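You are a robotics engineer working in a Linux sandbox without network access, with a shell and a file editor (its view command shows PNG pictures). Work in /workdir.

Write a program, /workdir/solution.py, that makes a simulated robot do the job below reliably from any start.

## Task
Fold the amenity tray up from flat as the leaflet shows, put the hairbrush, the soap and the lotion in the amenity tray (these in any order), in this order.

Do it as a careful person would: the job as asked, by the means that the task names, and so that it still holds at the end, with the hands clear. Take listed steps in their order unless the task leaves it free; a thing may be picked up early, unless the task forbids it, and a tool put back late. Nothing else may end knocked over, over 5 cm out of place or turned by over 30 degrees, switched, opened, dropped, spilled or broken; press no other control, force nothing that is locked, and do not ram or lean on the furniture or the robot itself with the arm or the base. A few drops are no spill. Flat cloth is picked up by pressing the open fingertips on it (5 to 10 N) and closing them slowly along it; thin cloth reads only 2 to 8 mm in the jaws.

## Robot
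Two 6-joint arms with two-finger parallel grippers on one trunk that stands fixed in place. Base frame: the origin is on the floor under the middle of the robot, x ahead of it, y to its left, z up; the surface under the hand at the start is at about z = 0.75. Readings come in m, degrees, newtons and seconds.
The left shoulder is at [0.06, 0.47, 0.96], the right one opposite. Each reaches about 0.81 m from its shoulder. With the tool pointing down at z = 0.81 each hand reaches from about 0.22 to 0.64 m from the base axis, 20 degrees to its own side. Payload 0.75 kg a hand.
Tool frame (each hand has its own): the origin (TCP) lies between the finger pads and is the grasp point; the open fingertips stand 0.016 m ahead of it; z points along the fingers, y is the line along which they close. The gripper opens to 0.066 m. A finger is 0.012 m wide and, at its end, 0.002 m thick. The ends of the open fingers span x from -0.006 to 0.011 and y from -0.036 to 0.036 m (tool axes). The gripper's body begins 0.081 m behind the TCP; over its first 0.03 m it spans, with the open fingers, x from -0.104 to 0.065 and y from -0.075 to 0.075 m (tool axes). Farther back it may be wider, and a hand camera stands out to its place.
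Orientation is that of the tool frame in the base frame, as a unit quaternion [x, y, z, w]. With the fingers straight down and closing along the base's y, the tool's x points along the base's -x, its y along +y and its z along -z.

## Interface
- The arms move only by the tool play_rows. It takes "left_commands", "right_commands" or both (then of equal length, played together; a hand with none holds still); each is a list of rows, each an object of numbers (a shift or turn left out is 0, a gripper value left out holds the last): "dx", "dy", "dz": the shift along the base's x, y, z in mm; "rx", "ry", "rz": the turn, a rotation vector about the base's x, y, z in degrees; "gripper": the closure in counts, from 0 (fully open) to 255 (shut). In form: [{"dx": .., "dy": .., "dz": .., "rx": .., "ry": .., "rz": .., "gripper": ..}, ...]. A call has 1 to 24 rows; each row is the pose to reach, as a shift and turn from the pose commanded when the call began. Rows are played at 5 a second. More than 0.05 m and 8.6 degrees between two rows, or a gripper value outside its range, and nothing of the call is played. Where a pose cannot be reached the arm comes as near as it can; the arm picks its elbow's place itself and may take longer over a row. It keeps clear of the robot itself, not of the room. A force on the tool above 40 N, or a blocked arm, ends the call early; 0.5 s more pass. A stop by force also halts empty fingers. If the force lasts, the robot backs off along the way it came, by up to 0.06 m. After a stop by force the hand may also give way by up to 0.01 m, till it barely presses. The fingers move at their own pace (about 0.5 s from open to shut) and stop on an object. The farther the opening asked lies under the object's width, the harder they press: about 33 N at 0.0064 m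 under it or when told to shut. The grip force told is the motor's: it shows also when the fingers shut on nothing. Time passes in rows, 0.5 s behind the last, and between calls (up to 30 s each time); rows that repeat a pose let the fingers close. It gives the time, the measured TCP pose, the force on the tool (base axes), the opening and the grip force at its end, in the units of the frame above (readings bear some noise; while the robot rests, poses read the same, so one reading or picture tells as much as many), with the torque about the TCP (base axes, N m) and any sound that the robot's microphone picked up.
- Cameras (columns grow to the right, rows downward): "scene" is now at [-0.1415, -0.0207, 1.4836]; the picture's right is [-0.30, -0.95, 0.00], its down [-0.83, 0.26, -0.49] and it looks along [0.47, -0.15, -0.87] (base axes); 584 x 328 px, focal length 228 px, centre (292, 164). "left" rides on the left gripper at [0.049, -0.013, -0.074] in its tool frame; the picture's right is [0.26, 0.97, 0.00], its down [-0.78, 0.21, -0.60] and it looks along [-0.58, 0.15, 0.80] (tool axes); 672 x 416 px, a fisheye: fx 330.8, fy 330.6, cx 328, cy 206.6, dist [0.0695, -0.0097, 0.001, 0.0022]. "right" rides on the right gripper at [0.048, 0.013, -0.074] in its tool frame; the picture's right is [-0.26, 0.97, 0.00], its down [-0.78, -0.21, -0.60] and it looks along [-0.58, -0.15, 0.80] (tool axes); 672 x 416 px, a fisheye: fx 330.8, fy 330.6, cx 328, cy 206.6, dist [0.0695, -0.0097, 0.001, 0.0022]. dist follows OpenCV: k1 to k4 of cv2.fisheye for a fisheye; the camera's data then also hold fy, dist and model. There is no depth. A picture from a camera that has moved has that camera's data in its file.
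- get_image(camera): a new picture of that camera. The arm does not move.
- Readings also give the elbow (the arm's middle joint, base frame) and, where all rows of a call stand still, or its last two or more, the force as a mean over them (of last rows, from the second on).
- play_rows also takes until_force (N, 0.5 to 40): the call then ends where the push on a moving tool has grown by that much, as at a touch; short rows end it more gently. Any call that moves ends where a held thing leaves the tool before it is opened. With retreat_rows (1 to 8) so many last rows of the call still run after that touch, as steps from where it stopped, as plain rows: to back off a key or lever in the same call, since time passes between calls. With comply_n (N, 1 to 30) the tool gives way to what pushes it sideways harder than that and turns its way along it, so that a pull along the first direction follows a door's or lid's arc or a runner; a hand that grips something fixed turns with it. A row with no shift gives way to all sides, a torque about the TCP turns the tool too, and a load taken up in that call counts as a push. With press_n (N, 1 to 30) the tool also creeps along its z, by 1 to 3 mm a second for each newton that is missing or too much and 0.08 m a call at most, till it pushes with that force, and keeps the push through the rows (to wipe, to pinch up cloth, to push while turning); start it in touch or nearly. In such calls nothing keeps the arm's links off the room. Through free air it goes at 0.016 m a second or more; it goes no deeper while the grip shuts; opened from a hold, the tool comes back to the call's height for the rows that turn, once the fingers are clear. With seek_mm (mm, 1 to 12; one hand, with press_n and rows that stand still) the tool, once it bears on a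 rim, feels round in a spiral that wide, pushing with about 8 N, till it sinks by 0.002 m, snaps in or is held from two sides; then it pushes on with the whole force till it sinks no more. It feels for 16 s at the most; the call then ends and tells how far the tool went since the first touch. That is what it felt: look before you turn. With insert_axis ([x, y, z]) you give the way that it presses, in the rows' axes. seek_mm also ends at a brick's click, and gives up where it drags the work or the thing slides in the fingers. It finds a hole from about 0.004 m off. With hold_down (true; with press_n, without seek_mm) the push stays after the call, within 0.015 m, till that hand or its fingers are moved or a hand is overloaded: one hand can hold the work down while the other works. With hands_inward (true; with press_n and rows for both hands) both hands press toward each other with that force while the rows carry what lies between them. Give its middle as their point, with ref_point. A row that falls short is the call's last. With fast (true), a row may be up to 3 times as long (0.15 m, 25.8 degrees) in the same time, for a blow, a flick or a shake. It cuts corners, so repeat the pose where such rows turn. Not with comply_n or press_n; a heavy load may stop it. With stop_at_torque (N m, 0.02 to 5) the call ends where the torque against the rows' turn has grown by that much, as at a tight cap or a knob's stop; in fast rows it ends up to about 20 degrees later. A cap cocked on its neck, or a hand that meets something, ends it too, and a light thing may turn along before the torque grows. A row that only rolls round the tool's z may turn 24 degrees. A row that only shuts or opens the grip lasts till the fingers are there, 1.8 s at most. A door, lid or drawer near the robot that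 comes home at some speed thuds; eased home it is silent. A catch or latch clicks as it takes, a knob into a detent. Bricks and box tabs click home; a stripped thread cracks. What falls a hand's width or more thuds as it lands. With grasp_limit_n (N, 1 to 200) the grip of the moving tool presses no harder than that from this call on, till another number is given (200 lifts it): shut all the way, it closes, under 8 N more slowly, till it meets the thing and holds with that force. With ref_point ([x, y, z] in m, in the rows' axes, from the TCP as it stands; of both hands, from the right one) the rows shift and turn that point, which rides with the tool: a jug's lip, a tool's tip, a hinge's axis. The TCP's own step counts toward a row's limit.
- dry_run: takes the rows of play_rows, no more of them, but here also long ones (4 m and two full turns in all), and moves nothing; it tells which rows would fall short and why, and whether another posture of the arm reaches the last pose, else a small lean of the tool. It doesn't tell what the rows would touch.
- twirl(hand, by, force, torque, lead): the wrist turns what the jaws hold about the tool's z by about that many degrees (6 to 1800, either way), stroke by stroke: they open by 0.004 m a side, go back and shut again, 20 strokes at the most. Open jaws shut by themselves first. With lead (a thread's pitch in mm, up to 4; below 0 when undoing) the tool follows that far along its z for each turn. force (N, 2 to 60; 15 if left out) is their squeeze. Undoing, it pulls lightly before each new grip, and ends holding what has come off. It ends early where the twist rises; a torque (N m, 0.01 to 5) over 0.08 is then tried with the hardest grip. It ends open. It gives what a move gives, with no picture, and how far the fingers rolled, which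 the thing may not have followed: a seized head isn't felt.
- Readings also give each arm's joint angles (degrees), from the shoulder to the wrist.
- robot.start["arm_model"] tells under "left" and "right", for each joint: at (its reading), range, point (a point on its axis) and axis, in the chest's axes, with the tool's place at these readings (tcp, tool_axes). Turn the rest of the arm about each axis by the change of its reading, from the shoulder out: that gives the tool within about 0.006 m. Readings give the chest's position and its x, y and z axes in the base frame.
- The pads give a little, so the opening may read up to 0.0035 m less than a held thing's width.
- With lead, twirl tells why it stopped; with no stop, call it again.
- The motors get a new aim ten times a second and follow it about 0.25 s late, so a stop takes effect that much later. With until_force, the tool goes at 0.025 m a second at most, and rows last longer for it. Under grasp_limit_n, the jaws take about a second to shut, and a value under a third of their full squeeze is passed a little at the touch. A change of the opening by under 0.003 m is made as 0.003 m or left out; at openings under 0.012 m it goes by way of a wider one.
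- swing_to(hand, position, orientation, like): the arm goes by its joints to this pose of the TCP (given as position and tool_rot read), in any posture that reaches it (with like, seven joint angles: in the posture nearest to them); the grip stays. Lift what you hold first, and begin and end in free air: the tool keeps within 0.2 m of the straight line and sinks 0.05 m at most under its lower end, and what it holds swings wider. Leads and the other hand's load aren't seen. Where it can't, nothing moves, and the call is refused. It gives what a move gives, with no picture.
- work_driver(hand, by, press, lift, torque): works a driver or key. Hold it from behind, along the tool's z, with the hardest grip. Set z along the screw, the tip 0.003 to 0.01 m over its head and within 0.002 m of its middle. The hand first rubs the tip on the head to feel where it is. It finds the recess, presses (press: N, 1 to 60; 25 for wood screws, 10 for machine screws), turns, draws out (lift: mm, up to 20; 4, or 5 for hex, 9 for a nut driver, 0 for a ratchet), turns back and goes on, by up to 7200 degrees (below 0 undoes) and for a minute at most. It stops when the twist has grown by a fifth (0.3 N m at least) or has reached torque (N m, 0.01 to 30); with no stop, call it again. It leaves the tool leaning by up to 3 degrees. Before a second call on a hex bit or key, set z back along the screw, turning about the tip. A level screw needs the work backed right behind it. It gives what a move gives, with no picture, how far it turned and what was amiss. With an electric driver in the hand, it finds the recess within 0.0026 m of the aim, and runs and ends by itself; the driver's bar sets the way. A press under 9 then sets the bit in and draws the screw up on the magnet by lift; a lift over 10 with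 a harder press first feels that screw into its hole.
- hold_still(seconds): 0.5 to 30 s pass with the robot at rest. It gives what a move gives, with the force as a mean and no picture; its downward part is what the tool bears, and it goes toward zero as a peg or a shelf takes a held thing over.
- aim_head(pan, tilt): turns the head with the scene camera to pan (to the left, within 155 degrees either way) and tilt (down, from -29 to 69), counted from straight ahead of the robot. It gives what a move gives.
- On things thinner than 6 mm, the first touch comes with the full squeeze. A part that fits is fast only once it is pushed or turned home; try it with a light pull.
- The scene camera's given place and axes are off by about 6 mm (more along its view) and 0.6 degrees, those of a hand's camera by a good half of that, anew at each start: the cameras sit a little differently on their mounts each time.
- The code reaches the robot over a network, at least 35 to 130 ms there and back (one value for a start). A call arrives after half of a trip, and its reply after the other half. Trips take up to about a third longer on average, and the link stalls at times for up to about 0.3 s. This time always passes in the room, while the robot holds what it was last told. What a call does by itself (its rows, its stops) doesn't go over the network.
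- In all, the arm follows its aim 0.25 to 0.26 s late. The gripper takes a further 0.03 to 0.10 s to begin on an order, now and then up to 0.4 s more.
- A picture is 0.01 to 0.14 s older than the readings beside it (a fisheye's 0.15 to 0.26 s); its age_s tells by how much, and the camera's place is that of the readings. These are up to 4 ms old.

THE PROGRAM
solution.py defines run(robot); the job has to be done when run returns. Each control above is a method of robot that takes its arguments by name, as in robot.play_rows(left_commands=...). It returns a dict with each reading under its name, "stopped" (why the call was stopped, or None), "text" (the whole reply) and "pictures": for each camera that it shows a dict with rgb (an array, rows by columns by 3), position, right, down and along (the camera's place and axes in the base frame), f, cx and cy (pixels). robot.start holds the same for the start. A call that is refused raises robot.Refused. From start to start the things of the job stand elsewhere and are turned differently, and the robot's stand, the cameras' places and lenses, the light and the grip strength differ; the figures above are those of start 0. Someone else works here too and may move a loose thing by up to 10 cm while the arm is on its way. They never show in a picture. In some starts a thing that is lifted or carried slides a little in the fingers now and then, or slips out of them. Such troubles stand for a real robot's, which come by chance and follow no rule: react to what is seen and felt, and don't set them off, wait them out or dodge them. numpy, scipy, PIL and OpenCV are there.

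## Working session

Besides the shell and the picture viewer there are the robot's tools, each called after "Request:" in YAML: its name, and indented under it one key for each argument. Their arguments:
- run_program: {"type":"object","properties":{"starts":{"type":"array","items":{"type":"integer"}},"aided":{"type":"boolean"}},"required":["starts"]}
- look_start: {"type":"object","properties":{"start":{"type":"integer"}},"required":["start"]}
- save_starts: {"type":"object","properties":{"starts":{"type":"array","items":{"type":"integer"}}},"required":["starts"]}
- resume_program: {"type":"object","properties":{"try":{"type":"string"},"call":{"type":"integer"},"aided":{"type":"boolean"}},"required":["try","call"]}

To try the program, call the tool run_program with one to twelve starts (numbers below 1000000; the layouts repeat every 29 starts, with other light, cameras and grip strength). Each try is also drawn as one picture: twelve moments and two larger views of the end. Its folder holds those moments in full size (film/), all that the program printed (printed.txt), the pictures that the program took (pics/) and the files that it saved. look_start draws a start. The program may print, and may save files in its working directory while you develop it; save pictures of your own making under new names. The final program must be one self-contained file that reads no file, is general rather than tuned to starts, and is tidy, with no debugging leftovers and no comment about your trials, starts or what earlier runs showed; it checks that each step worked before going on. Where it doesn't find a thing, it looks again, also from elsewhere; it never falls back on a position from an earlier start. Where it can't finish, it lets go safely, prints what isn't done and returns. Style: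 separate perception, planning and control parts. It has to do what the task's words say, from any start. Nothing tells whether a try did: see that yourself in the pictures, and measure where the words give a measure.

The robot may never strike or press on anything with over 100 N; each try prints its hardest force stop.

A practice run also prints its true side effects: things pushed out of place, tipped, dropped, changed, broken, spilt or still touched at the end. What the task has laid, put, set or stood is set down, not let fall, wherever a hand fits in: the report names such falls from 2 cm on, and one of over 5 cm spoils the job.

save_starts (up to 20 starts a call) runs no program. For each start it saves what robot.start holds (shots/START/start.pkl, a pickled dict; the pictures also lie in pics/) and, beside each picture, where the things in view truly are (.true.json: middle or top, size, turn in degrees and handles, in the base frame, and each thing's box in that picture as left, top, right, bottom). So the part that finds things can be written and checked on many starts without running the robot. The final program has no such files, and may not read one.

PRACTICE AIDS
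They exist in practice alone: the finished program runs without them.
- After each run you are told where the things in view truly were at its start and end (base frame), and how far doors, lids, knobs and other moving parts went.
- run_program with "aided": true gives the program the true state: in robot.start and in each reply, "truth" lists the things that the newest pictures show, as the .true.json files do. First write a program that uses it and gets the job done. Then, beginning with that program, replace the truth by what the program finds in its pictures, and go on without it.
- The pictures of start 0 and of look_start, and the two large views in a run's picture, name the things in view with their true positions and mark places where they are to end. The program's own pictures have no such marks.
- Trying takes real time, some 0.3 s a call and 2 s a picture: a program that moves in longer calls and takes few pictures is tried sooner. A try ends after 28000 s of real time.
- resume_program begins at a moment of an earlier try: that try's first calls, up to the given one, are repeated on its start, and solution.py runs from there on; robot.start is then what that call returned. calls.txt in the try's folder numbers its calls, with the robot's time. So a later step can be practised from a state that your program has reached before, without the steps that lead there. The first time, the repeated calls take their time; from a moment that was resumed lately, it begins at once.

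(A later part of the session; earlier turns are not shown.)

```bash
cd /workdir; wc -l dev/p*.py; cat dev/p7_folding.py
```

```text
   286 dev/p1_geometry.py
   185 dev/p2_tray.py
   534 dev/p3_perception.py
   615 dev/p4_planning.py
   184 dev/p5_control.py
   147 dev/p6_lookout.py
   263 dev/p7_folding.py
    77 dev/p8_packing.py
    75 dev/p9_run.py
   228 dev/prim.py
  2594 total

# ======================================================================================
# Handling the tray
# ======================================================================================

WALLS = [("wall", side) for side in SIDES]
STANDING = 85.5


class Handler:
    """What folding and packing have in common."""

    def __init__(self, rig, lookout):
        self.rig, self.lookout = rig, lookout

    @property
    def scene(self):
        return self.lookout.scene

    @property
    def tray(self):
        return self.lookout.scene.tray

    def pinch(self, arm, what, thinnest, thickest, limit=FULL_GRIP):
        self.rig.grip(arm, 0.0, rows=4 if limit == FULL_GRIP else 8, grasp_limit_n=limit)
        if not thinnest < arm.opening < thickest:
            raise Setback(f"the fingers did not close on {what}")

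    def carry(self, grip, poses):
        """Takes the tray by a long wall with the left hand, leads it through some poses and sets it down."""
        arm = self.rig.left
        self.lookout.hover(arm, grip.raised(HOVER))
        self.rig.move(arm, *placed(self.tray.pose, [grip]), stride=15)
        self.pinch(arm, "a long wall", 0.8, 6.0)
        way = [Waypoint(pose @ grip.pose, 0.0) for pose in (self.tray.pose, *poses[1:])]
        try:
            self.rig.move(arm, *(waypoint.raised(4) for waypoint in way), way[-1], laden=True)
        finally:
            held = arm.pose @ grip.pose.inverse()
            self.scene.shift_tray(Pose.level(*held.p[:2], TABLE, held.yaw))
        self.rig.grip(arm, grip.opening)
        self.rig.move(arm, arm.aim.raised(HOVER))


class Folder(Handler):
    """Folds the tray with the left hand, while the right one holds it down where that is needed."""

    def __init__(self, rig, lookout):
        super().__init__(rig, lookout)
        self.worker, self.holder = rig.left, rig.right

    def expect(self, folds):
        self.scene.tray = self.tray.with_folds(folds)

    def follow(self, waypoints, **options):
        """Moves the working hand along waypoints in the tray's frame."""
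        self.rig.move(self.worker, *placed(self.tray.pose, waypoints), **options)

    def drag(self, least):
        """Slides the blank with the fingertips pressed on its floor."""
        press, shift = plan_drag(self.worker.chain, self.scene, least)
        self.lookout.fly(self.worker, press.raised(HOVER).pose, press.opening)
        self.lookout.confirm_tray(self.worker)
        there = press.pose.shifted(shift)
        self.rig.move(self.worker, press.raised(10))
        self.rig.move(self.worker, press, replace(press, push=-14 * Z), stride=5)
        self.rig.move(self.worker, Waypoint(there, push=-14 * Z), stride=12)
        self.rig.move(self.worker, Waypoint(there), Waypoint(there).raised(HOVER))
        self.scene.tray = self.tray.at(self.tray.pose.shifted(0.85 * shift))
        self.lookout.sight_tray()

    def take_edge(self, jaw, angle, grip):
        """Sets the fingers across a crease and, with a grip, on the panel's edge; gives their anchor and tilt."""
        anchor, tilt = jaw.anchor(angle), np.interp(angle, (10, 25), (-2.5, 0))
        span = min(FULL_OPENING, jaw.span(anchor, tilt, angle) + (0 if grip else 3))
        self.lookout.hover(self.worker, jaw.at(anchor, tilt, FULL_OPENING, lift=HOVER))
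        self.follow([jaw.at(anchor, tilt, FULL_OPENING, lift=8)])
        self.follow([jaw.at(anchor, tilt, FULL_OPENING, lift=0.7), *[jaw.at(anchor, tilt, span, lift=0.7)] * 2,
                     jaw.at(anchor, tilt, span, press=16)], stride=3.5)
        self.follow([jaw.at(anchor, tilt, span, press=26 if grip else 20)], stride=5)
        if grip:
            self.follow([jaw.at(anchor, tilt, span - 1, span - 15, press=26, grip=grip)], grasp_limit_n=float(grip))
            anchor += np.clip(self.worker.opening + 0.7 - span, -8, 2)
            felt, _ = jaw.stance(self.tray.pose.inverse() @ self.worker.pose, self.worker.opening)
            self.scene.tray = self.tray.at(self.tray.pose @ Pose(p=jaw.frame.R[:, 1] * np.clip(anchor - felt, -4, 4)))
        return anchor, tilt

    def stroke(self, jaw, angle, profile_from, grip, dwell=0.0):
        """Works a panel up once; gives the angle that it was taken to."""
        anchor, tilt = self.take_edge(jaw, angle, grip)
        profile = profile_from(anchor, tilt)
        steps, reached = jaw.stroke(anchor, profile, grip), profile[-1][0]
        try:
            self.follow(steps, laden=bool(grip))
            if grip and self.worker.opening < steps[-1].opening + 3:
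                reached = angle
            if dwell and reached > 115 and self.worker.opening < steps[-1].opening + 14:
                self.rig.wait(dwell)
        except Setback:
            anchor, tilt = jaw.stance(self.tray.pose.inverse() @ self.worker.pose, self.worker.opening)
            profile, reached = [(tilt + 20, tilt)], np.interp(tilt - 3, *np.transpose(profile)[::-1])
        self.rig.ease(self.worker, 8.0)
        self.follow(jaw.release(anchor, profile), stride=7)
        self.follow([jaw.at(anchor, 0, FULL_OPENING, lift=HOVER)])
        return reached

    def raise_walls(self):
        """Bends the long walls past upright, stroke by stroke, until they stay standing."""
        goals, misses = dict.fromkeys(SIDES, 150.0), 0
        for _ in range(24):
            side = min(SIDES, key=lambda side: self.tray.folds["wall", side])
            angle = max(0.0, self.tray.folds["wall", side])
            if angle >= STANDING:
                return
            jaws = {s: wall_jaw(self.worker.chain, self.tray, s, self.scene.surroundings()) for s in SIDES}
            if not all(jaws.values()) or misses >= 4:
                self.drag(60 if misses >= 4 else 20)
                misses = 0
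                continue
            jaw, upright = jaws[side], self.tray.at(Pose())
            grip = np.interp(angle, (2, 12), (17, 7)) + 2 * misses if angle <= HOOKED else 0.0
            reached = self.stroke(jaw, angle, lambda anchor, tilt: wall_profile(jaw, upright, side, anchor, tilt, goals[side]),
                                  grip, dwell=20)
            if reached > 140:
                goals[side] = min(goals[side] + 6, 164)
            self.expect({("wall", side): max(angle, 0.58 * reached - (0 if reached > 115 else 8))})
            ranges = {name: (0, 112) for name in WALLS}
            if reached > 125:
                ranges.update({("ear", end, side): (-84, 0) for end in SIDES})
            self.lookout.sight_tray(ranges)
            misses = misses + 1 if self.tray.folds["wall", side] < angle + 4 else 0
        raise Setback("the long walls do not stay up")

    def lift_flap(self):
        """Creases the end's flap just so far that a fingertip fits under its edge; more would spoil the roll."""
        for grip in (11.0, 14.0, 9.0, 17.0):
            if self.tray.folds["inner", 1] > 5:
                return
            reached = self.stroke(FLAP_JAW, 0.0, lambda anchor, tilt: FLAP_JAW.profile(anchor, 0.0, tilt, 31, 0), grip)
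            self.expect({("inner", 1): max(0.0, 0.58 * reached - 12.5)})
            self.lookout.sight_tray()
        raise Setback("the end's flap does not come up")

    def hold_down(self, holds):
        """Presses the floor down with the other hand, while the working one watches from above the flap."""
        plans = (plan_hold(self.holder.chain, self.tray.pose, holds, self.scene.surroundings(), margin) for margin in (6, 3, 0))
        hold, above = placed(self.tray.pose.inverse(), first(filter(None, plans), "the tray cannot be held where it lies"))
        self.lookout.fly(self.worker, self.tray.pose @ WATCH.pose)
        self.lookout.fly(self.holder, self.tray.pose @ above.pose, 0.0)
        self.lookout.confirm_tray(self.worker)
        self.rig.move(self.holder, *placed(self.tray.pose, [hold.raised(10)]), stride=15)
        self.rig.move(self.holder, *placed(self.tray.pose, [hold.raised(0), hold]), stride=5)

    def let_go(self):
        """Draws the holding hand out of the tray."""
        self.rig.move(self.holder, self.holder.aim.raised(0), stride=10)
        self.rig.move(self.holder, *plan_retreat(self.holder.chain, self.holder.aim.pose), stride=12)

    def fold_ear(self, side):
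        """Pinches an ear and bends it so far in that it stays across the end."""
        angle = max(-45.0, self.tray.folds["ear", 1, side])
        grip = ear_grip(side, angle, FULL_OPENING)
        self.lookout.hover(self.worker, grip.raised(HOVER))
        self.follow([grip], stride=15)
        self.pinch(self.worker, "an ear", 0.8, 6.0)
        self.follow(ear_swing(side, angle, 146))
        self.rig.wait(12)
        self.follow(ear_swing(side, 146, 95))
        self.expect({("ear", 1, side): 82.0})
        self.rig.grip(self.worker, 25.0)
        self.follow([ear_grip(side, 95, 25.0).raised(HOVER)])

    def raise_flap(self):
        approach, slide, lift, bend, leave = raising_pass()
        self.lookout.fly(self.worker, self.tray.pose @ approach[0].pose, approach[0].opening)
        for waypoints, stride in ((approach, 20), (slide, 5), (lift, 7), (bend, 5)):
            self.follow(waypoints, stride=stride)
        self.rig.wait(6)
        self.expect(end_folds(1, 52.0, 57.0, 11.0))
        self.follow(leave, stride=10)

    def roll_flap(self):
        """Rolls the raised flap over the ears, till it lies flat against them."""
        approach, roll, pinch = rolling_pass()
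        self.lookout.fly(self.worker, self.tray.pose @ approach[0].pose, approach[0].opening)
        self.follow(approach)
        self.follow(roll + pinch, stride=6)
        if self.worker.opening > 13:
            self.follow([seating_grip(14)], stride=2)
        self.follow([seating_grip()], stride=3)
        self.pinch(self.worker, "the three layers of the end wall", 7.0, 11.5)
        self.expect(end_folds(1, 90.0, 75.0, 105.0))

    def seat_flap(self):
        """Draws the flap down by rocking the pinched wall, at need with an eased grip, till the tabs click home."""
        for lean, grip in ((-5, FULL_GRIP), (-8, 8.0), (-11, 8.0), (-12, 16.0)):
            if self.rig.heard_click:
                break
            for limit in (2.0, 3.0, 4.0) if grip < FULL_GRIP else ():
                self.follow([seating_grip()] * 4, grasp_limit_n=limit)
            self.follow([seating_grip(lean / 2, press=4), *[seating_grip(lean, press=4)] * 2, seating_grip()],
                        stride=2, grasp_limit_n=grip)
        if not self.rig.heard_click:
            raise Setback("the end's tabs do not click into their slots")

    def press_ridge(self):
        """Presses the end wall's top level, which drives the tabs fully home."""
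        self.lookout.fly(self.worker, self.tray.pose @ ridge_press(RIM_HEIGHT + 40).pose, ridge_press().opening)
        self.follow([ridge_press(RIM_HEIGHT + 8)])
        self.follow([ridge_press(), ridge_press(press=20)], stride=3)
        self.follow([ridge_press(), ridge_press(RIM_HEIGHT + 40)])
        self.expect({**end_folds(1, 90.0, 90.0, 90.0), **{("ear", 1, side): 90.0 for side in SIDES}})

    def roll_end(self):
        """Folds the end at the tray's +x until its tabs click, going on from whatever state it is in."""
        holds = holding_poses(self.tray)
        flat = self.tray.folds["outer", 1] < 35
        self.place_for_work(holds)
        if flat:
            self.lift_flap()
            self.place_for_work(holds)
        self.hold_down(holds)
        if flat:
            for side in SIDES:
                if self.tray.folds["ear", 1, side] < 68:
                    self.fold_ear(side)
            self.raise_flap()
        self.roll_flap()
        self.seat_flap()
        self.let_go()
        self.rig.grip(self.worker, 30.0, grasp_limit_n=FULL_GRIP)
        self.follow([seating_grip(opening=30.0).raised(HOVER)])
        self.lookout.rest(self.holder)

    def begin_end(self):
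        """Turns the tray's frame so that the end to be closed next, the nearer one to its work place, is at +x."""
        if self.tray.folds["outer", 1] > 45 or (self.tray.folds["outer", -1] < 45 and abs(wrap(self.tray.pose.yaw - 80)) > 90):
            self.scene.tray = self.tray.reversed()
        self.rig.heard_click = False

    def review_end(self):
        ranges = {**dict.fromkeys(WALLS, (63, 112)), **{("ear", 1, side): (-84, 98) for side in SIDES},
                  **end_folds(1, (0, 91), (0, 98), (0, 112))}
        self.lookout.sight_tray(None if self.rig.heard_click else ranges)

    def close_end(self):
        if not self.rig.heard_click:
            self.roll_end()
        self.press_ridge()
        self.lookout.sight_tray({("outer", 1): (0, 91)})
        if self.tray.folds["outer", 1] < 78:
            self.rig.heard_click = False
            raise Setback("the end has sprung open")
        self.expect({("outer", 1): 90.0})

    def place_for_work(self, holds):
        chains = self.worker.chain, self.holder.chain
        for _ in range(3):
            if workable(*chains, self.tray.pose, holds, self.scene.surroundings(), 3.0):
                return
            self.carry(*plan_carry(self.worker.chain, self.scene, work_poses(*chains, self.scene, holds)))
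            self.lookout.sight_tray({name: (70, 112) for name in WALLS})
        raise Setback("the tray cannot be placed where both hands reach it")
```

```bash
cd /workdir; cat tmp/env.py; ls runs/083_start85 | head -50; cat dev/p9_run.py
```

```text
import sys,glob,pickle,json,time
exec(''.join(open(f).read() for f in sorted(glob.glob('/workdir/dev/p[0-9]*.py')))+open('/workdir/dev/aid.py').read())
def load_cp(f): return fancy(pickle.load(open(f,'rb')))
def start(s): return pickle.load(open(f'/workdir/shots/{s}/start.pkl','rb'))
def truth(s):
    T={}
    for f in glob.glob(f'/workdir/shots/{s}/pics/*.true.json'):
        d=json.load(open(f));d=d if isinstance(d,list) else d.get('things',d)
        for t in d: T[t['name']]=t
    return T
def montage(ims,cols,scale=1):
    h=max(i.shape[0] for i in ims);w=max(i.shape[1] for i in ims);ims=[cv2.copyMakeBorder(np.ascontiguousarray(i),0,h-i.shape[0],0,w-i.shape[1],0) for i in ims]
    while len(ims)%cols: ims.append(ims[0]*0)
    cv2.imwrite('/workdir/tmp/m.png',cv2.resize(np.vstack([np.hstack(ims[i:i+cols]) for i in range(0,len(ims),cols)])[...,::-1],None,fx=scale,fy=scale,interpolation=cv2.INTER_AREA if scale<1 else cv2.INTER_CUBIC))
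def outline(v,things,im=None,col=(255,0,0)):
    im=v.rgb.copy() if im is None else im
    for t in things:
        m=v.paint(np.zeros_like(v.hidden),t.solids());im[(m-cv2.erode(m,np.ones((3,3),np.uint8)))>0]=col
    return im
SPY.append(type('S',(),{'n':0}))
calls.txt
cp117.pkl
cp137.pkl
cp157.pkl
cp170.pkl
cp190.pkl
cp210.pkl
cp232.pkl
cp245.pkl
cp266.pkl
cp287.pkl
cp307.pkl
cp324.pkl
cp341.pkl
cp406.pkl
cp425.pkl
cp442.pkl
cp504.pkl
cp510.pkl
cp536.pkl
cp562.pkl
cp588.pkl
cp614.pkl
cp640.pkl
cp666.pkl
cp692.pkl
cp718.pkl
cp744.pkl
cp770.pkl
cp796.pkl
cp822.pkl
cp84.pkl
cp848.pkl
cp874.pkl
cp900.pkl
cp97.pkl
film
film.png
log.txt
pics
printed.txt
solution.py
views.pkl


# ======================================================================================
# The job
# ======================================================================================

class Job:
    """Takes the steps in their order, and takes a step again, after a fresh look, where it goes amiss."""

    def __init__(self, robot):
        self.rig = Rig(robot)
        self.lookout = Lookout(self.rig)
        self.folder, self.packer = Folder(self.rig, self.lookout), Packer(self.rig, self.lookout)

    def persist(self, step, tries, look_again=lambda: None):
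        for attempt in range(tries):
            try:
                if attempt:
                    self.withdraw()
                    look_again()
                return step()
            except Setback:
                if attempt == tries - 1:
                    raise

    def withdraw(self):
        """Lets go and takes both hands out of the work."""
        for arm, _ in itertools.product(self.rig.arms, range(3)):
            if arm.pose.p[2] < TABLE + 100:
                with contextlib.suppress(Setback):
                    self.rig.back_off(arm)

    def measure(self):
        self.persist(self.lookout.calibrate, 4)
        self.persist(self.lookout.find_lotion, 3)

    def raise_walls(self):
        self.persist(self.folder.raise_walls, 5, lambda: self.lookout.sight_tray(ANY_FOLDS))

    def close_end(self):
        self.folder.begin_end()
        self.persist(self.folder.close_end, 6, self.folder.review_end)

    def pack(self):
        for _ in range(16):
            outside = self.persist(self.packer.take_stock, 3)
            if not outside:
                return
            try:
                self.packer.advance()
            except Setback:
                self.withdraw()
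        raise Setback("still outside: " + ", ".join(outside))

    def finish(self):
        """Takes both hands clear of the work."""
        self.withdraw()
        for arm in self.rig.arms if self.lookout.scene else ():
            with contextlib.suppress(Setback):
                self.persist(functools.partial(self.lookout.rest, arm), 2)


def run(robot):
    job = Job(robot)
    steps = [("find the tray and the toiletries", job.measure), ("fold the long walls up", job.raise_walls),
             ("close one end", job.close_end), ("close the other end", job.close_end),
             ("put the toiletries in the tray", job.pack)]
    try:
        while steps:
            steps[0][1]()
            del steps[0]
    except Setback as setback:
        print(f"Not done: {'; '.join(name for name, _ in steps)} ({setback}).")
    finally:
        job.finish()
```

```bash
cd /workdir; cat dev/p4_planning.py
```

```text
# ======================================================================================
# Planning
# ======================================================================================

class Setback(Exception):
    """A step did not go as planned, or cannot be planned."""


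class Slip(Setback):
    """What the fingers held has left them."""

    def __init__(self, row):
        super().__init__("what the fingers held has left them")
        self.row = row


@dataclass
class Waypoint:
    """A pose of the fingertips, with the opening and the force that they are to exert there.

    aside is how far along the tool's y from their middle that force acts.
    """
    pose: Pose
    opening: float = None
    push: np.ndarray = field(default_factory=lambda: np.zeros(3))
    aside: float = 0.0

    def raised(self, by):
        return Waypoint(self.pose.shifted(Z * by), self.opening)

    def withdrawn(self, by):
        return Waypoint(self.pose.shifted(-self.pose.R[:, 2] * by), self.opening)


def placed(frame, waypoints):
    return [replace(w, pose=frame @ w.pose, push=frame.R @ w.push) for w in waypoints]


def tool_at(point, z, x):
    """The pose that has the middle between the fingertips at a point."""
    R = axes_from(z, x)
    return Pose(R, point - R[:, 0] * TIP_MIDDLE)


def leaning(toward, angle):
    """Where the fingers point when the hand leans toward a side."""
    return -Z * cosd(angle) - toward * sind(angle)


def heading(angle):
    return vec(cosd(angle), sind(angle), 0)


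def reachable(chain, waypoints, margin=8.0):
    """Whether an arm can pass through the waypoints without unwinding its wrist."""
    if not all(chain.reaches(w.pose, margin) for w in waypoints):
        return False
    return np.abs(np.diff([chain.solve(w.pose) for w in waypoints], axis=0)).max(initial=0) < 150


def clearance(waypoints, points, fingers=True):
    return min(hand_gap(w.pose, w.opening, points, fingers) for w in waypoints)


def first(options, failure):
    for option in options:
        return option
    raise Setback(failure)


class Scene:
    """What is known of the table and the things on it."""

    def __init__(self, bench, tray, items):
        self.bench, self.tray, self.items = bench, tray, {item.name: item for item in items}

    def surroundings(self, without=()):
        """Points on everything but the tray."""
        return np.vstack([self.bench.fixed, *(item.skin() for name, item in self.items.items() if name not in without)])

    def everything(self, without=()):
        return np.vstack([self.surroundings(without), self.tray.skin()])

    def packed(self):
        return [name for name, item in self.items.items() if holds(self.tray, item)]

    def shift_tray(self, pose):
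        """Moves the tray with what lies in it."""
        for name in self.packed():
            self.items[name] = self.items[name].at(pose @ self.tray.pose.inverse() @ self.items[name].pose)
        self.tray = self.tray.at(pose)

    def room_gauge(self):
        """Gives a function that tells how much room the tray would have on the table at some poses."""
        points = self.surroundings(self.packed())
        tree = cKDTree(points[points[:, 2] < TABLE + 30, :2])
        outline = self.tray.at(Pose()).skin()[::2]
        return lambda *poses: min(tree.query(pose(outline)[:, :2], distance_upper_bound=40)[0].min(initial=40)
                                  for pose in poses)


def holds(tray, item):
    """Whether an item lies within the walls of the folded tray and low in it."""
    local = tray.pose.inverse()(np.vstack(item.solids()))
    return np.all(np.abs(local[:, :2]) < INSIDE + 5) and local[:, 2].min() < 20


# ---- Free flight and looking ----------------------------------------------------------

def rest_pose(chain):
    return Pose(axes_from(-Z, -X), (270, chain.shoulder.p[1], TABLE + 260))


def plan_flight(chain, start, goal, opening, obstacles):
    """Waypoints through free air: straight if that is clear, else higher or nearer to the shoulder."""
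    def room(poses):
        return min(min(hand_gap(pose, opening, obstacles), hand_skin(pose, opening)[:, 2].min() - TABLE) for pose in poses)

    def withdrawn(pose, up, back):
        return pose.shifted(Z * up + back * unit((chain.shoulder.p - pose.p) * (1, 1, 0)))

    needed = min(12.0, room([start, goal]) - 1)
    routes = [[]] + [[withdrawn(start, up, back), withdrawn(goal, up, back)]
                     for back in (0, 50, 110) for up in (30, 70, 120)] + [[withdrawn(start, 90, 50), rest_pose(chain)]]
    best = None
    for route in routes:
        stops = [start, *route, goal]
        poses = [pose for a, b in zip(stops, stops[1:]) for pose in chain.way(a, b)]
        if all(chain.reaches(pose) for pose in poses):
            gap = room(poses)
            if gap >= needed:
                return [Waypoint(pose, opening) for pose in poses]
            best = max(best or (gap, poses), (gap, poses), key=lambda pair: pair[0])
    if best is None or best[0] < min(3.0, needed - 3):
        raise Setback("there is no clear way for the hand")
    return [Waypoint(pose, opening) for pose in best[1]]


def plan_retreat(chain, start):
    """Waypoints back along the fingers and up, to above the tray's rim."""
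    rise = max(0.0, TABLE + 110 - start.p[2])
    back = start.shifted(-start.R[:, 2] * min(rise, 12) + Z * min(rise, 4))
    for inward in (0, 20, 50, 90):
        up = back.shifted(Z * rise + inward * unit((chain.shoulder.p - start.p) * (1, 1, 0)))
        if chain.reaches(up):
            return [Waypoint(back), Waypoint(up)]
    return [Waypoint(back)]


def viewpoint(chain, mount, target, distance, roll, obstacles, side=0.0, lean=5.0):
    """A pose from which a hand's camera sees the target ahead of its open fingers; None if there is none.

    The hand leans toward its shoulder as far as it has to, and by side to the left of that.
    """
    inward = unit((chain.shoulder.p - target) * (1, 1, 0))
    sight = unit(vec(-0.56, -0.1 * np.sign(mount.p[1]), 0.82))
    for farther, angle in itertools.product((0, 50, 110), np.arange(lean, 62, 6)):
        z = turn(inward * side) @ leaning(inward, angle)
        R = axes_from(z, turn(Z * roll) @ inward)
        pose = Pose(R, target - R @ (sight * (distance + farther) + mount.p))
        steep = -(R @ sight)[2] > 0.55
        if (steep and pose.p[2] > TABLE + 85 and chain.reaches(pose, 14)
                and hand_gap(pose, FULL_OPENING, obstacles) > 22):
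            return pose
    return None


def viewpoints(chain, mount, target, distance, obstacles, wishes):
    """Those of the wished views (roll, side, lean) that can be had."""
    poses = (viewpoint(chain, mount, target, distance, roll, obstacles, side, lean) for roll, side, lean in wishes)
    return (pose for pose in poses if pose is not None)


CALIBRATION_VIEWS = [(0, 0, -20), (-55, 15, 5), (-110, 0, 20), (0, 25, 5), (55, -15, 5), (110, 0, 20), (0, -25, 5),
                     (-140, 10, 30), (140, -10, 30), (-30, -10, 0), (30, 10, 0), (-80, -15, 10), (80, 15, 10)]
CLOSE_VIEWS = [(-40, 0, -13), (40, 0, -13), (0, 0, 8), (0, 20, -13), (0, -20, -13), (-90, 0, 0), (90, 0, 0),
               (-140, 0, 20), (140, 0, 20)]


# ---- Raising a panel from the table with one hand --------------------------------------

HOOKED = 30.0  # From this angle on, a panel's edge stays on the finger without being gripped.
CLOSING = 36.0  # From this angle between a panel and the jaws on, closing them folds it.


@dataclass
class Jaw:
    """The fingers set across a crease: one is anchored behind it, the other works the panel beyond it.

    The frame, given in the tray's, lies under the crease with y toward the panel. The hand tilts about the anchored fingertip;
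    it may also lean along the crease, on the fingertips' corners.
    """
    frame: Pose
    flip: int
    width: float
    lean: float = 0.0

    def at(self, anchor, tilt, span, opening=None, press=0.0, lift=0.0, grip=0.0):
        """The arm takes over as much of the grip's force as would make the anchored finger slip."""
        push = self.frame.R @ vec(0, -max(0.0, grip - press / 2), -press)
        middle = vec(0, -anchor, CARD + lift) + vec(0, cosd(tilt), sind(tilt)) * span / 2
        corner = Pose.about(X * (TIP_MIDDLE - TIP_HALF_WIDTH * np.sign(self.lean)), Y * self.lean)
        return Waypoint(self.frame @ tool_at(middle, leaning(-Y, tilt), self.flip * X) @ corner,
                        span if opening is None else max(0.0, opening), push, self.flip * span / 2)

    def anchor(self, angle):
        """How far behind the crease the one finger can stand while the other clears the panel's edge."""
        return min(46.0, FULL_OPENING - 3.2 - self.width * cosd(angle) - CARD / 2 * sind(angle))

    def span(self, anchor, tilt, angle):
        """The opening at which the working finger touches the panel."""
        face = (np.linspace(0, self.width, 200)[:, None] * vec(cosd(angle), sind(angle))
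                + CARD / 2 * vec(sind(angle), -cosd(angle) - 1) + (anchor, 0))
        depth = face @ vec(-sind(tilt), cosd(tilt))
        return (face @ vec(cosd(tilt), sind(tilt)) - 0.1 * depth)[depth >= min(0, depth.max())].max()

    def profile(self, anchor, angle, tilt, most, goal):
        """Pairs of the panel's angle and the hand's tilt: the edge is levered up till the jaws can close on it."""
        pairs = [(angle, tilt)]
        depth = self.width * sind(angle - tilt) - anchor * sind(tilt)
        while angle - tilt < CLOSING + 4 and tilt < most:
            tilt = min(tilt + 2.5, most)
            angle = tilt + np.degrees(np.arcsin((depth + anchor * sind(tilt)) / self.width))
            pairs.append((angle, tilt))
        if pairs[0][0] > HOOKED and angle - tilt >= CLOSING:
            most = max(tilt, min(most, 42))
            top = goal if anchor > 32 else min(134, most + 84 + max(0, anchor - 18))
            pairs += [(a, min(most, tilt + 0.7 * max(0, a - max(angle, tilt + 55))))
                      for a in np.linspace(angle, top, int((top - angle) / 3.5) + 2)[1:]]
        return pairs

    def stroke(self, anchor, profile, grip):
        """Waypoints along a profile; with a grip, the fingers keep to the edge with that force while they lever it."""
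        angles, tilts = np.transpose(profile)
        spans = vec(*(self.span(anchor, tilt, angle) - 0.5 for angle, tilt in profile))
        squeezes = 14 if grip else np.interp(angles, (110, 145), (3.5, 9))
        presses = np.interp(angles, (20, 60, 115, 145), (27, 22, 18, 24))
        return [self.at(anchor, *values, grip=grip)
                for values in zip(tilts, spans, np.minimum.accumulate(spans - squeezes), presses)]

    def release(self, anchor, profile):
        """Waypoints that let the panel spring back while the card is still held down.

        The hand comes upright before it rises, as card clings to a fingertip that has pressed it at a slant.
        """
        back = [(angle, tilt) for angle, tilt in profile[::-2] if angle - tilt > CLOSING + 10] or profile[-1:]
        spans = [min(FULL_OPENING, self.span(anchor, tilt, angle) + 2) for angle, tilt in back]
        return [*(self.at(anchor, tilt, span, press=8) for (_, tilt), span in zip(back, spans)),
                self.at(anchor, back[-1][1], FULL_OPENING, press=4), self.at(anchor, back[-1][1] / 2, FULL_OPENING, press=2),
                self.at(anchor, 0, FULL_OPENING)]

    def stance(self, pose, opening):
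        """The anchor and the tilt that a pose in the tray's frame amounts to."""
        local = self.frame.inverse() @ pose
        tilt = bearing(*-self.flip * local.R[1:, 1])
        return opening / 2 * cosd(tilt) - local(X * TIP_MIDDLE)[1], tilt


HOVER = 75.0


FLAP_JAW = Jaw(Pose.level(TOP_HINGE, 0, 0, -90), -1, FLAP_WIDTH)


def wall_jaw(chain, tray, side, surroundings, margin=8.0):
    """How the hand can be set on a long wall so that it can make all its strokes; None if it cannot."""
    for wanted, lean in ((margin + 14, 0), (margin + 14, 10), (margin, 0), (margin, 10), (margin, 17)):
        options = []
        for station, flip, sign in itertools.product((0, 30, -30, 60, -60), SIDES, SIDES if lean else [0]):
            jaw = Jaw(Pose.level(station, side * WALL_HINGE, 0, 90 - 90 * side), flip, WALL_WIDTH, sign * lean)
            keys = placed(tray.pose, [jaw.at(15, -3, 66, lift=HOVER), *(jaw.at(15, tilt, 62) for tilt in (-3, 20, 28, 34, 40, 46)),
                                      *(jaw.at(46, tilt, 66 - tilt) for tilt in (42, 34, 27, 20, 0))])
            if reachable(chain, keys, wanted) and clearance(keys, surroundings) > 12 + margin / 2:
                options.append((abs(station) + abs(chain.solve(keys[0].pose)[5]) / 10, jaw))
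        if options:
            return min(options, key=lambda option: option[0])[1]
    return None


def wall_profile(jaw, tray, side, anchor, tilt, goal):
    """The farthest stroke that keeps the hand's body off the other long wall."""
    other = tray.skin(without=[name for name in PANELS if name != ("wall", -side)])
    angle = max(0.0, tray.folds["wall", side])
    needed = np.interp(tray.folds["wall", -side], (40, 60), (4.5, 8.5))
    for most in (46, 42, 40, 38, 36, 34, 32, 29) if angle > 6 else (27,):
        profile = jaw.profile(anchor, angle, tilt, most, goal)
        if clearance(jaw.stroke(anchor, profile, 0), other, fingers=False) > needed:
            break
    return profile


def plan_drag(chain, scene, least):
    """The hand's place on the blank and the shortest shift, of some least length, after which the long walls can be raised."""
    tray, room, surroundings = scene.tray, scene.room_gauge(), scene.surroundings()
    needed = min(14.0, room(tray.pose) - 1)
    shifts = sorted(box_corners(np.arange(-160, 161, 20), np.arange(-160, 261, 20), [0]), key=np.linalg.norm)
    inward = unit((chain.shoulder.p - tray.pose.p) * (1, 1, 0))

    def options():
        for margin, shift in itertools.product((22, 14), (shift for shift in shifts if np.linalg.norm(shift) >= least)):
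            goal = tray.at(tray.pose.shifted(shift))
            if not scene.bench.carries(goal.pose) or room(*(tray.pose.shifted(shift * k / 4) for k in range(1, 5))) < needed:
                continue
            if all(wall_jaw(chain, goal, side, surroundings, margin) for side in SIDES):
                for lean in (0, 12, 24, 36):
                    press = Waypoint(tool_at(tray.pose.p + Z * CARD, leaning(inward, lean), inward), 60.0)
                    keys = [press.raised(HOVER), press, Waypoint(press.pose.shifted(shift), 60.0)]
                    if reachable(chain, keys, 20) and clearance(keys, surroundings) > 12:
                        yield press, shift

    return first(options(), "the blank cannot be brought within reach")


# ---- Closing the end at the tray's +x; all waypoints are in the tray's frame -------------

def ear_grip(side, angle, opening=0.0):
    up, inward = vec(0, side * cosd(89), sind(89)), vec(0, -side * sind(89), cosd(89))
< truncated lines 319-343 >
...TER_HINGE - 19.3 * sind(a), 49.5 + 19.3 * cosd(a), 32, (-4.7 * cosd(a), -4.7 * sind(a)))
            for a in (15, 35, 55, 75, 95)]
    leave = [finger(86, 64, 32), finger(105, 72, 35), finger(135, 66, 40), finger(160, 55, 40),
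             finger(200, 70, 40), finger(200, 110, 40)]
    return approach, slide, lift, bend, leave


def rolling_pass():
    """The fingers stand astride the end wall; the inner one rolls the flap over and pinches it home.

    The hand leans more and more while it pinches, which draws the flap up and its tabs off the floor.
    """
    approach = [astride(150, 115, 30, 46), astride(150, 84, 30, 46)]
    roll = [astride(122, 78, 30, 46), astride(84, 72, 30, 48, 0, (-1.3, 0)), astride(57, 57, 28, 49, 0, (-1.3, -1.3)),
            astride(55, 38, 20, 48, 0, (0, -2)), astride(60, 23, 10, 41, 1, (0, -2)), astride(68, 13, 1, 32, 1.5, (0, -0.7))]
    pinch = [astride(100, 12, lean, span, squeeze, outer=True)
             for lean, span, squeeze in ((-4, 27, 2), (-3, 25, 5), (1, 22, 8), (5, 18, 10), (8, 14, 14))]
    return approach, roll, pinch


def seating_grip(lean=0.0, opening=0.0, press=0.0):
    return Waypoint(tool_at(vec(94.5, 0, 12), leaning(X, lean), Y), opening, -press * Z)


def ridge_press(height=RIM_HEIGHT, press=0.0):
    return Waypoint(tool_at(vec(93, 0, height), -Z, -X), 56.0, -press * Z)


def end_routines():
    """Key waypoints of each unbroken stretch of work on an end."""
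    jaw = FLAP_JAW
    return [[jaw.at(10, -2, 66, lift=HOVER), jaw.at(10, -2, 66), jaw.at(10, 31, 62)],
            *([ear_grip(side, -45, 66).raised(HOVER), *(ear_grip(side, a) for a in (-45, 0, 45, 95, 125, 150))] for side in SIDES),
            sum(raising_pass(), [])[::2], sum(rolling_pass(), []) + [seating_grip(-12), seating_grip().raised(HOVER)],
            [ridge_press(), ridge_press().raised(50)]]


END_ROUTINES = end_routines()
WATCH = ear_grip(1, 0, FULL_OPENING).raised(HOVER)


def holding_poses(tray):
    """Where the shut fingers of the other hand can press the floor down meanwhile, the best first."""
    worker = np.vstack([hand_skin(w.pose, w.opening) for routine in END_ROUTINES for w in routine])
    worker, card = worker[worker[:, 0] < 60], tray.at(Pose()).skin(without=["floor"])
    found = []
    for x, y, lean, toward, roll in itertools.product((-16, -26, -36, -46, -58, -70), (0, -20, 20), range(15, 51, 5),
                                                      (180, 160, 140, 120, 200), range(0, 360, 45)):
        pose = tool_at(vec(x, y, CARD), leaning(heading(toward), lean), heading(toward + roll))
        if pose(BODY_SKIN)[:, 2].min() > 12:
            gap = min(hand_gap(pose, 0, card) - 1, 6)
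            if gap > 0 and (gap := min(gap, hand_gap(pose, 0, worker) - 5)) > 0:
                found.append((lean + 2 * max(0, -40 - x) + abs(y) / 4 - 5 * gap, Waypoint(pose, 0.0, Z * min(-15, x * 0.3))))
    return [hold for _, hold in sorted(found, key=lambda pair: pair[0])]


def plan_hold(chain, frame, holds, surroundings, margin):
    """The waypoint that holds the tray down and one above it to come from; None if there is none."""
    for hold in holds:
        if chain.spare_reach(frame @ hold.pose) > margin + 2:
            hold, = placed(frame, [hold])
            above = hold.withdrawn(40).raised(50)
            if reachable(chain, [hold, hold.raised(10), above], margin) and clearance([hold, above], surroundings) > 6 + margin / 2:
                return hold, above
    return None


def workable(worker, holder, frame, holds, surroundings, margin):
    routines = [placed(frame, routine) for routine in END_ROUTINES]
    return (all(reachable(worker, routine, margin) for routine in routines)
            and plan_hold(holder, frame, holds, surroundings, margin) is not None
            and all(clearance(routine, surroundings) > 4 + margin / 2 for routine in routines))


def work_poses(worker, holder, scene, holds):
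    """Poses of the tray at which its +x end can be closed, the best first."""
    room, surroundings = scene.room_gauge(), scene.surroundings()
    grid = box_corners(np.arange(345, 540, 10), np.arange(45, 345, 10), np.arange(50, 111, 7.5))
    frames = (Pose.level(x, y, TABLE, yaw) for x, y, yaw in
              sorted(grid, key=lambda pose: np.linalg.norm((pose - (400, 130, 85)) * (1, 0.7, 1.5))))
    frames = [frame for frame in frames if scene.bench.carries(frame, 60, 7) and room(frame) > 10]
    for margin in (18, 11, 6):
        for frame in frames:
            if room(frame) > margin and workable(worker, holder, frame, holds, surroundings, margin):
                yield frame


# ---- Carrying the tray by a long wall ----------------------------------------------------

def carrying_grips():
    return [Waypoint(tool_at(vec(station, side * WALL_HINGE, 26), leaning(X, lean), flip * X), 34.0)
            for station, lean in ((0, 0), (40, 0), (-40, 0), (35, 22), (-35, -22))
            for side, flip in itertools.product(SIDES, SIDES)]


def plan_carry(chain, scene, goals):
    """A grip in the tray's frame and the tray's poses on a clear way to one of the goals."""
    start, room, surroundings = scene.tray.pose, scene.room_gauge(), scene.surroundings()
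    needed = min(12.0, room(start) - 2)
    spots = box_corners(np.arange(380, 521, 35), np.arange(100, 381, 40), [TABLE])

    def way(goal, spot, swing):
        def slide(a, b, yaw):
            return [Pose.level(*p, yaw) for p in np.linspace(a, b, int(np.linalg.norm(b - a) / 20) + 2)[1:]]

        turning = [Pose.level(*spot, start.yaw + a) for a in np.linspace(0, swing, int(abs(swing) / 5) + 2)[1:]]
        return [start, *slide(start.p, spot, start.yaw), *turning, *slide(spot, goal.p, goal.yaw)]

    def options():
        for goal in goals:
            swing = wrap(goal.yaw - start.yaw)
            swings = [swing, swing - 360 * np.sign(swing)] if abs(swing) > 110 else [swing]
            detours = sorted([goal.p, start.p, *spots], key=lambda p: np.linalg.norm(p - start.p) + np.linalg.norm(p - goal.p))
            for spot, swing in itertools.product(detours[:24], swings):
                poses = way(goal, spot, swing)
                if room(*poses[::2]) < needed:
                    continue
                for grip in carrying_grips():
                    keys = [Waypoint(pose @ grip.pose, grip.opening) for pose in [*poses[::4], goal]]
                    keys = [keys[0].raised(HOVER), *keys, keys[-1].raised(HOVER)]
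                    if reachable(chain, keys) and clearance(keys, surroundings) > 10:
                        yield grip, poses

    return first(options(), "there is no clear way for the tray")



# ---- Packing -----------------------------------------------------------------------------

SLOTS = {"hairbrush": vec(-8, 31), "soap": vec(38, -24), "lotion": vec(-40, -19)}
FLOOR_GRID = box_corners(np.arange(-70, 71, 10), np.arange(-40, 41, 5), [0])[:, :2]
CRUISE = 96.0


@dataclass
class Move:
    """How an item is taken and, in the tray's frame, where it comes in over the rim, where it is put and how it then lies."""
    item: Item
    take: Waypoint
    entry: Waypoint
    put: Waypoint
    stowed: Item


def grasps(chain, item, obstacles, margin):
    """Poses of the hand in the item's footing, each with a waypoint at which the arm can take the item like that."""
    frame, (_, width, _) = item.footing()
    obstacles = obstacles[obstacles[:, 2] > frame.p[2] + 5]
    found = []
    for lean, flip in itertools.product((0, 12, 24, 35), SIDES):
        grasp = tool_at(Z * (42 if item.upright else 8), leaning(X, lean), flip * X)
        takes = [Waypoint(frame @ Pose.level(0, 0, 0, yaw) @ grasp, min(FULL_OPENING, width + spare))
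                 for spare in (24, 13) for yaw in range(0, 360, 30 if item.upright else 180)]
        for take in sorted(takes, key=lambda take: abs(chain.solve(take.pose)[5]) - 20 * take.opening):
            keys = [take.raised(height) for height in (CRUISE, 40, 0)]
            if reachable(chain, keys, 2 * margin) and clearance(keys, obstacles) > margin:
                found.append((grasp, take))
                break
    return found


def moves_to(slot, item, takes, tray, others, margin):
    """The moves that put an item at a slot of the tray, clear of its walls and of the other items in it.

    Beside a wall the hand tilts away from it, so that the item comes down on an edge and settles when it is let go.
    """
    frame, (_, width, _) = item.footing()
    beside = np.vstack([np.zeros((0, 3)), *(other.skin() for other in others)])
    obstacles, taken, moves = np.vstack([tray.skin(), beside]), cKDTree(beside[:, :2]), []
    for yaw in range(0, 360, 30 if item.upright else 90):
        footing = Pose.level(*slot, CARD, yaw)
        stowed = item.at(footing @ frame.inverse() @ item.pose)
        outline = stowed.skin()[:, :2]
        (to_end, to_wall), to_others = (INSIDE - np.abs(outline)).min(axis=0), taken.query(outline)[0].min() - 1
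        if to_wall < 2.4 or min(to_end, to_others) < margin:
            continue
        inward = -Y * np.sign(slot[1]) * np.clip(8 - to_wall, 0, to_others)
        tilts = [0] if item.upright else [tilt for tilt in (0, 9, -9, 18, -18) if width * sind(abs(tilt)) < 9]
        for (grasp, take), tilt in itertools.product(takes, tilts):
            put = Waypoint(footing @ Pose.about(-Y * np.sign(tilt) * width / 2, X * tilt) @ grasp, width + 6)
            entry = Waypoint(put.pose.shifted(inward), put.opening)
            gap = clearance([put, entry.raised(25), put.withdrawn(22)], obstacles) - CARD / 2
            if gap > margin - 1:
                merit = 2 * min(gap, 8) - abs(tilt) / 4 - 20 * (1 + put.pose.R[2, 2])
                moves.append((merit, Move(item, take, entry, put, stowed)))
    return [move for _, move in sorted(moves, key=lambda pair: -pair[0])]


class PackingPlan:
    """The ways in which the items that are still outside can go into the tray, in the four mirror images of one layout."""

    def __init__(self, chain, scene, order, margin):
        self.chain, self.scene, self.margin = chain, scene, margin
        self.surroundings = scene.surroundings(list(scene.items))
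        takes = {name: grasps(chain, scene.items[name], scene.everything(order[:count + 1]), margin)
                 for count, name in enumerate(order)}
        layouts = [self.layout(takes, mirror) for mirror in itertools.product(SIDES, SIDES)] if all(takes.values()) else []
        self.layouts = sorted(filter(all, layouts), key=self.displacement)

    @staticmethod
    def displacement(stages):
        """How far the items of a layout lie from their own slots, in steps that ignore small differences."""
        return sum(np.linalg.norm(np.abs(move.stowed.pose.p[:2]) - np.abs(SLOTS[move.item.name])) // 5 for move, *_ in stages)

    def layout(self, takes, mirror):
        """For each item in turn, the moves to the free slot that is nearest to its own."""
        frame, tray, stages = self.scene.tray.pose.inverse(), self.scene.tray.at(Pose()), []
        others = [item.at(frame @ item.pose) for name, item in self.scene.items.items() if name not in takes]
        for name, its_takes in takes.items():
            own = SLOTS[name] * mirror
            slots = [own, *sorted(FLOOR_GRID, key=lambda slot: np.linalg.norm((slot - own) * (1, 2)))]
            options = (moves_to(slot, self.scene.items[name], its_takes, tray, others, self.margin) for slot in slots)
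            stages.append(next(filter(None, options), []))
            others += [move.stowed for move in stages[-1][:1]]
        return stages

    def fits(self, frame, move, spare):
        if self.chain.spare_reach(frame @ move.put.pose) < spare:
            return False
        keys = placed(frame, [move.entry.raised(CRUISE), move.put, move.put.withdrawn(22)])
        return reachable(self.chain, keys, spare) and clearance(keys, self.surroundings) > 8 + spare / 2

    def first_move(self, frame, spare):
        """The first move of a layout that the arm can reach in full with the tray at some pose; None if there is none."""
        for stages in self.layouts:
            if all(any(self.fits(frame, move, spare) for move in moves) for moves in stages):
                return next(move for move in stages[0] if self.fits(frame, move, spare))
        return None

    def tray_poses(self):
        """Poses of the tray at which it can be packed, those near the arm's shoulder and near its present place first."""
        start, bench, room = self.scene.tray.pose, self.scene.bench, self.scene.room_gauge()

        def distance(frame):
            return np.linalg.norm((frame.p - self.chain.shoulder.p)[:2])

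        def cost(frame):
            return (2 * max(540, distance(frame)) + 2 * max(0, bench.overhang(frame) + 10)
                    + np.linalg.norm(frame.p - start.p) / 2 + abs(wrap(frame.yaw - start.yaw)) / 4)

        grid = box_corners(np.arange(340, 541, 12), np.arange(-60, 201, 12), start.yaw + np.arange(-90, 90, 12))
        frames = (Pose.level(x, y, TABLE, yaw) for x, y, yaw in grid)
        frames = sorted((frame for frame in frames if distance(frame) < 690 and bench.carries(frame, 75, 28)), key=cost)
        return (frame for frame in frames if room(frame) > self.margin + 4 and self.first_move(frame, 2 * self.margin + 4))


def plan_packing(packer, carrier, scene):
    """The next item's move or, where the tray has to be brought nearer first, the plan for that; the other is None."""
    outside = [name for name in SLOTS if name not in scene.packed()]
    for margin, count in itertools.product((6.0, 4.0, 2.5), range(len(outside))):
        plan = PackingPlan(packer, scene, outside[count:] + outside[:count], margin)
        if move := plan.first_move(scene.tray.pose, margin):
            return move, None
        with contextlib.suppress(Setback):
            return None, plan_carry(carrier, scene, itertools.islice(plan.tray_poses(), 25) if plan.layouts else [])
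    raise Setback("there is no way to get the " + " and the ".join(outside) + " into the tray")


def plan_transfer(chain, start, goal, load, obstacles, final_lift):
    """A way for a laden hand to above a goal that keeps as low as the things below allow, in case the load slips."""
    tree = cKDTree(obstacles)

    def clear(pose):
        return min(hand_gap(pose, goal.opening, obstacles), tree.query(pose(load))[0].min()) > 14 and chain.reaches(pose)

    def sinking(pose):
        return max(itertools.takewhile(lambda depth: clear(pose.shifted(-Z * depth)), np.arange(0, CRUISE - 15, 8)), default=0)

    end = goal.raised(CRUISE).pose
    begin = start.shifted(Z * (end.p[2] - start.p[2]))
    poses = [begin, *(waypoint.pose for waypoint in plan_flight(chain, begin, end, goal.opening, obstacles))]
    depths = ndimage.minimum_filter1d([*map(sinking, poses[:-1]), CRUISE - final_lift], 3)
    return [Waypoint(pose.shifted(-Z * depth), 0.0) for pose, depth in zip(poses, depths)]
```

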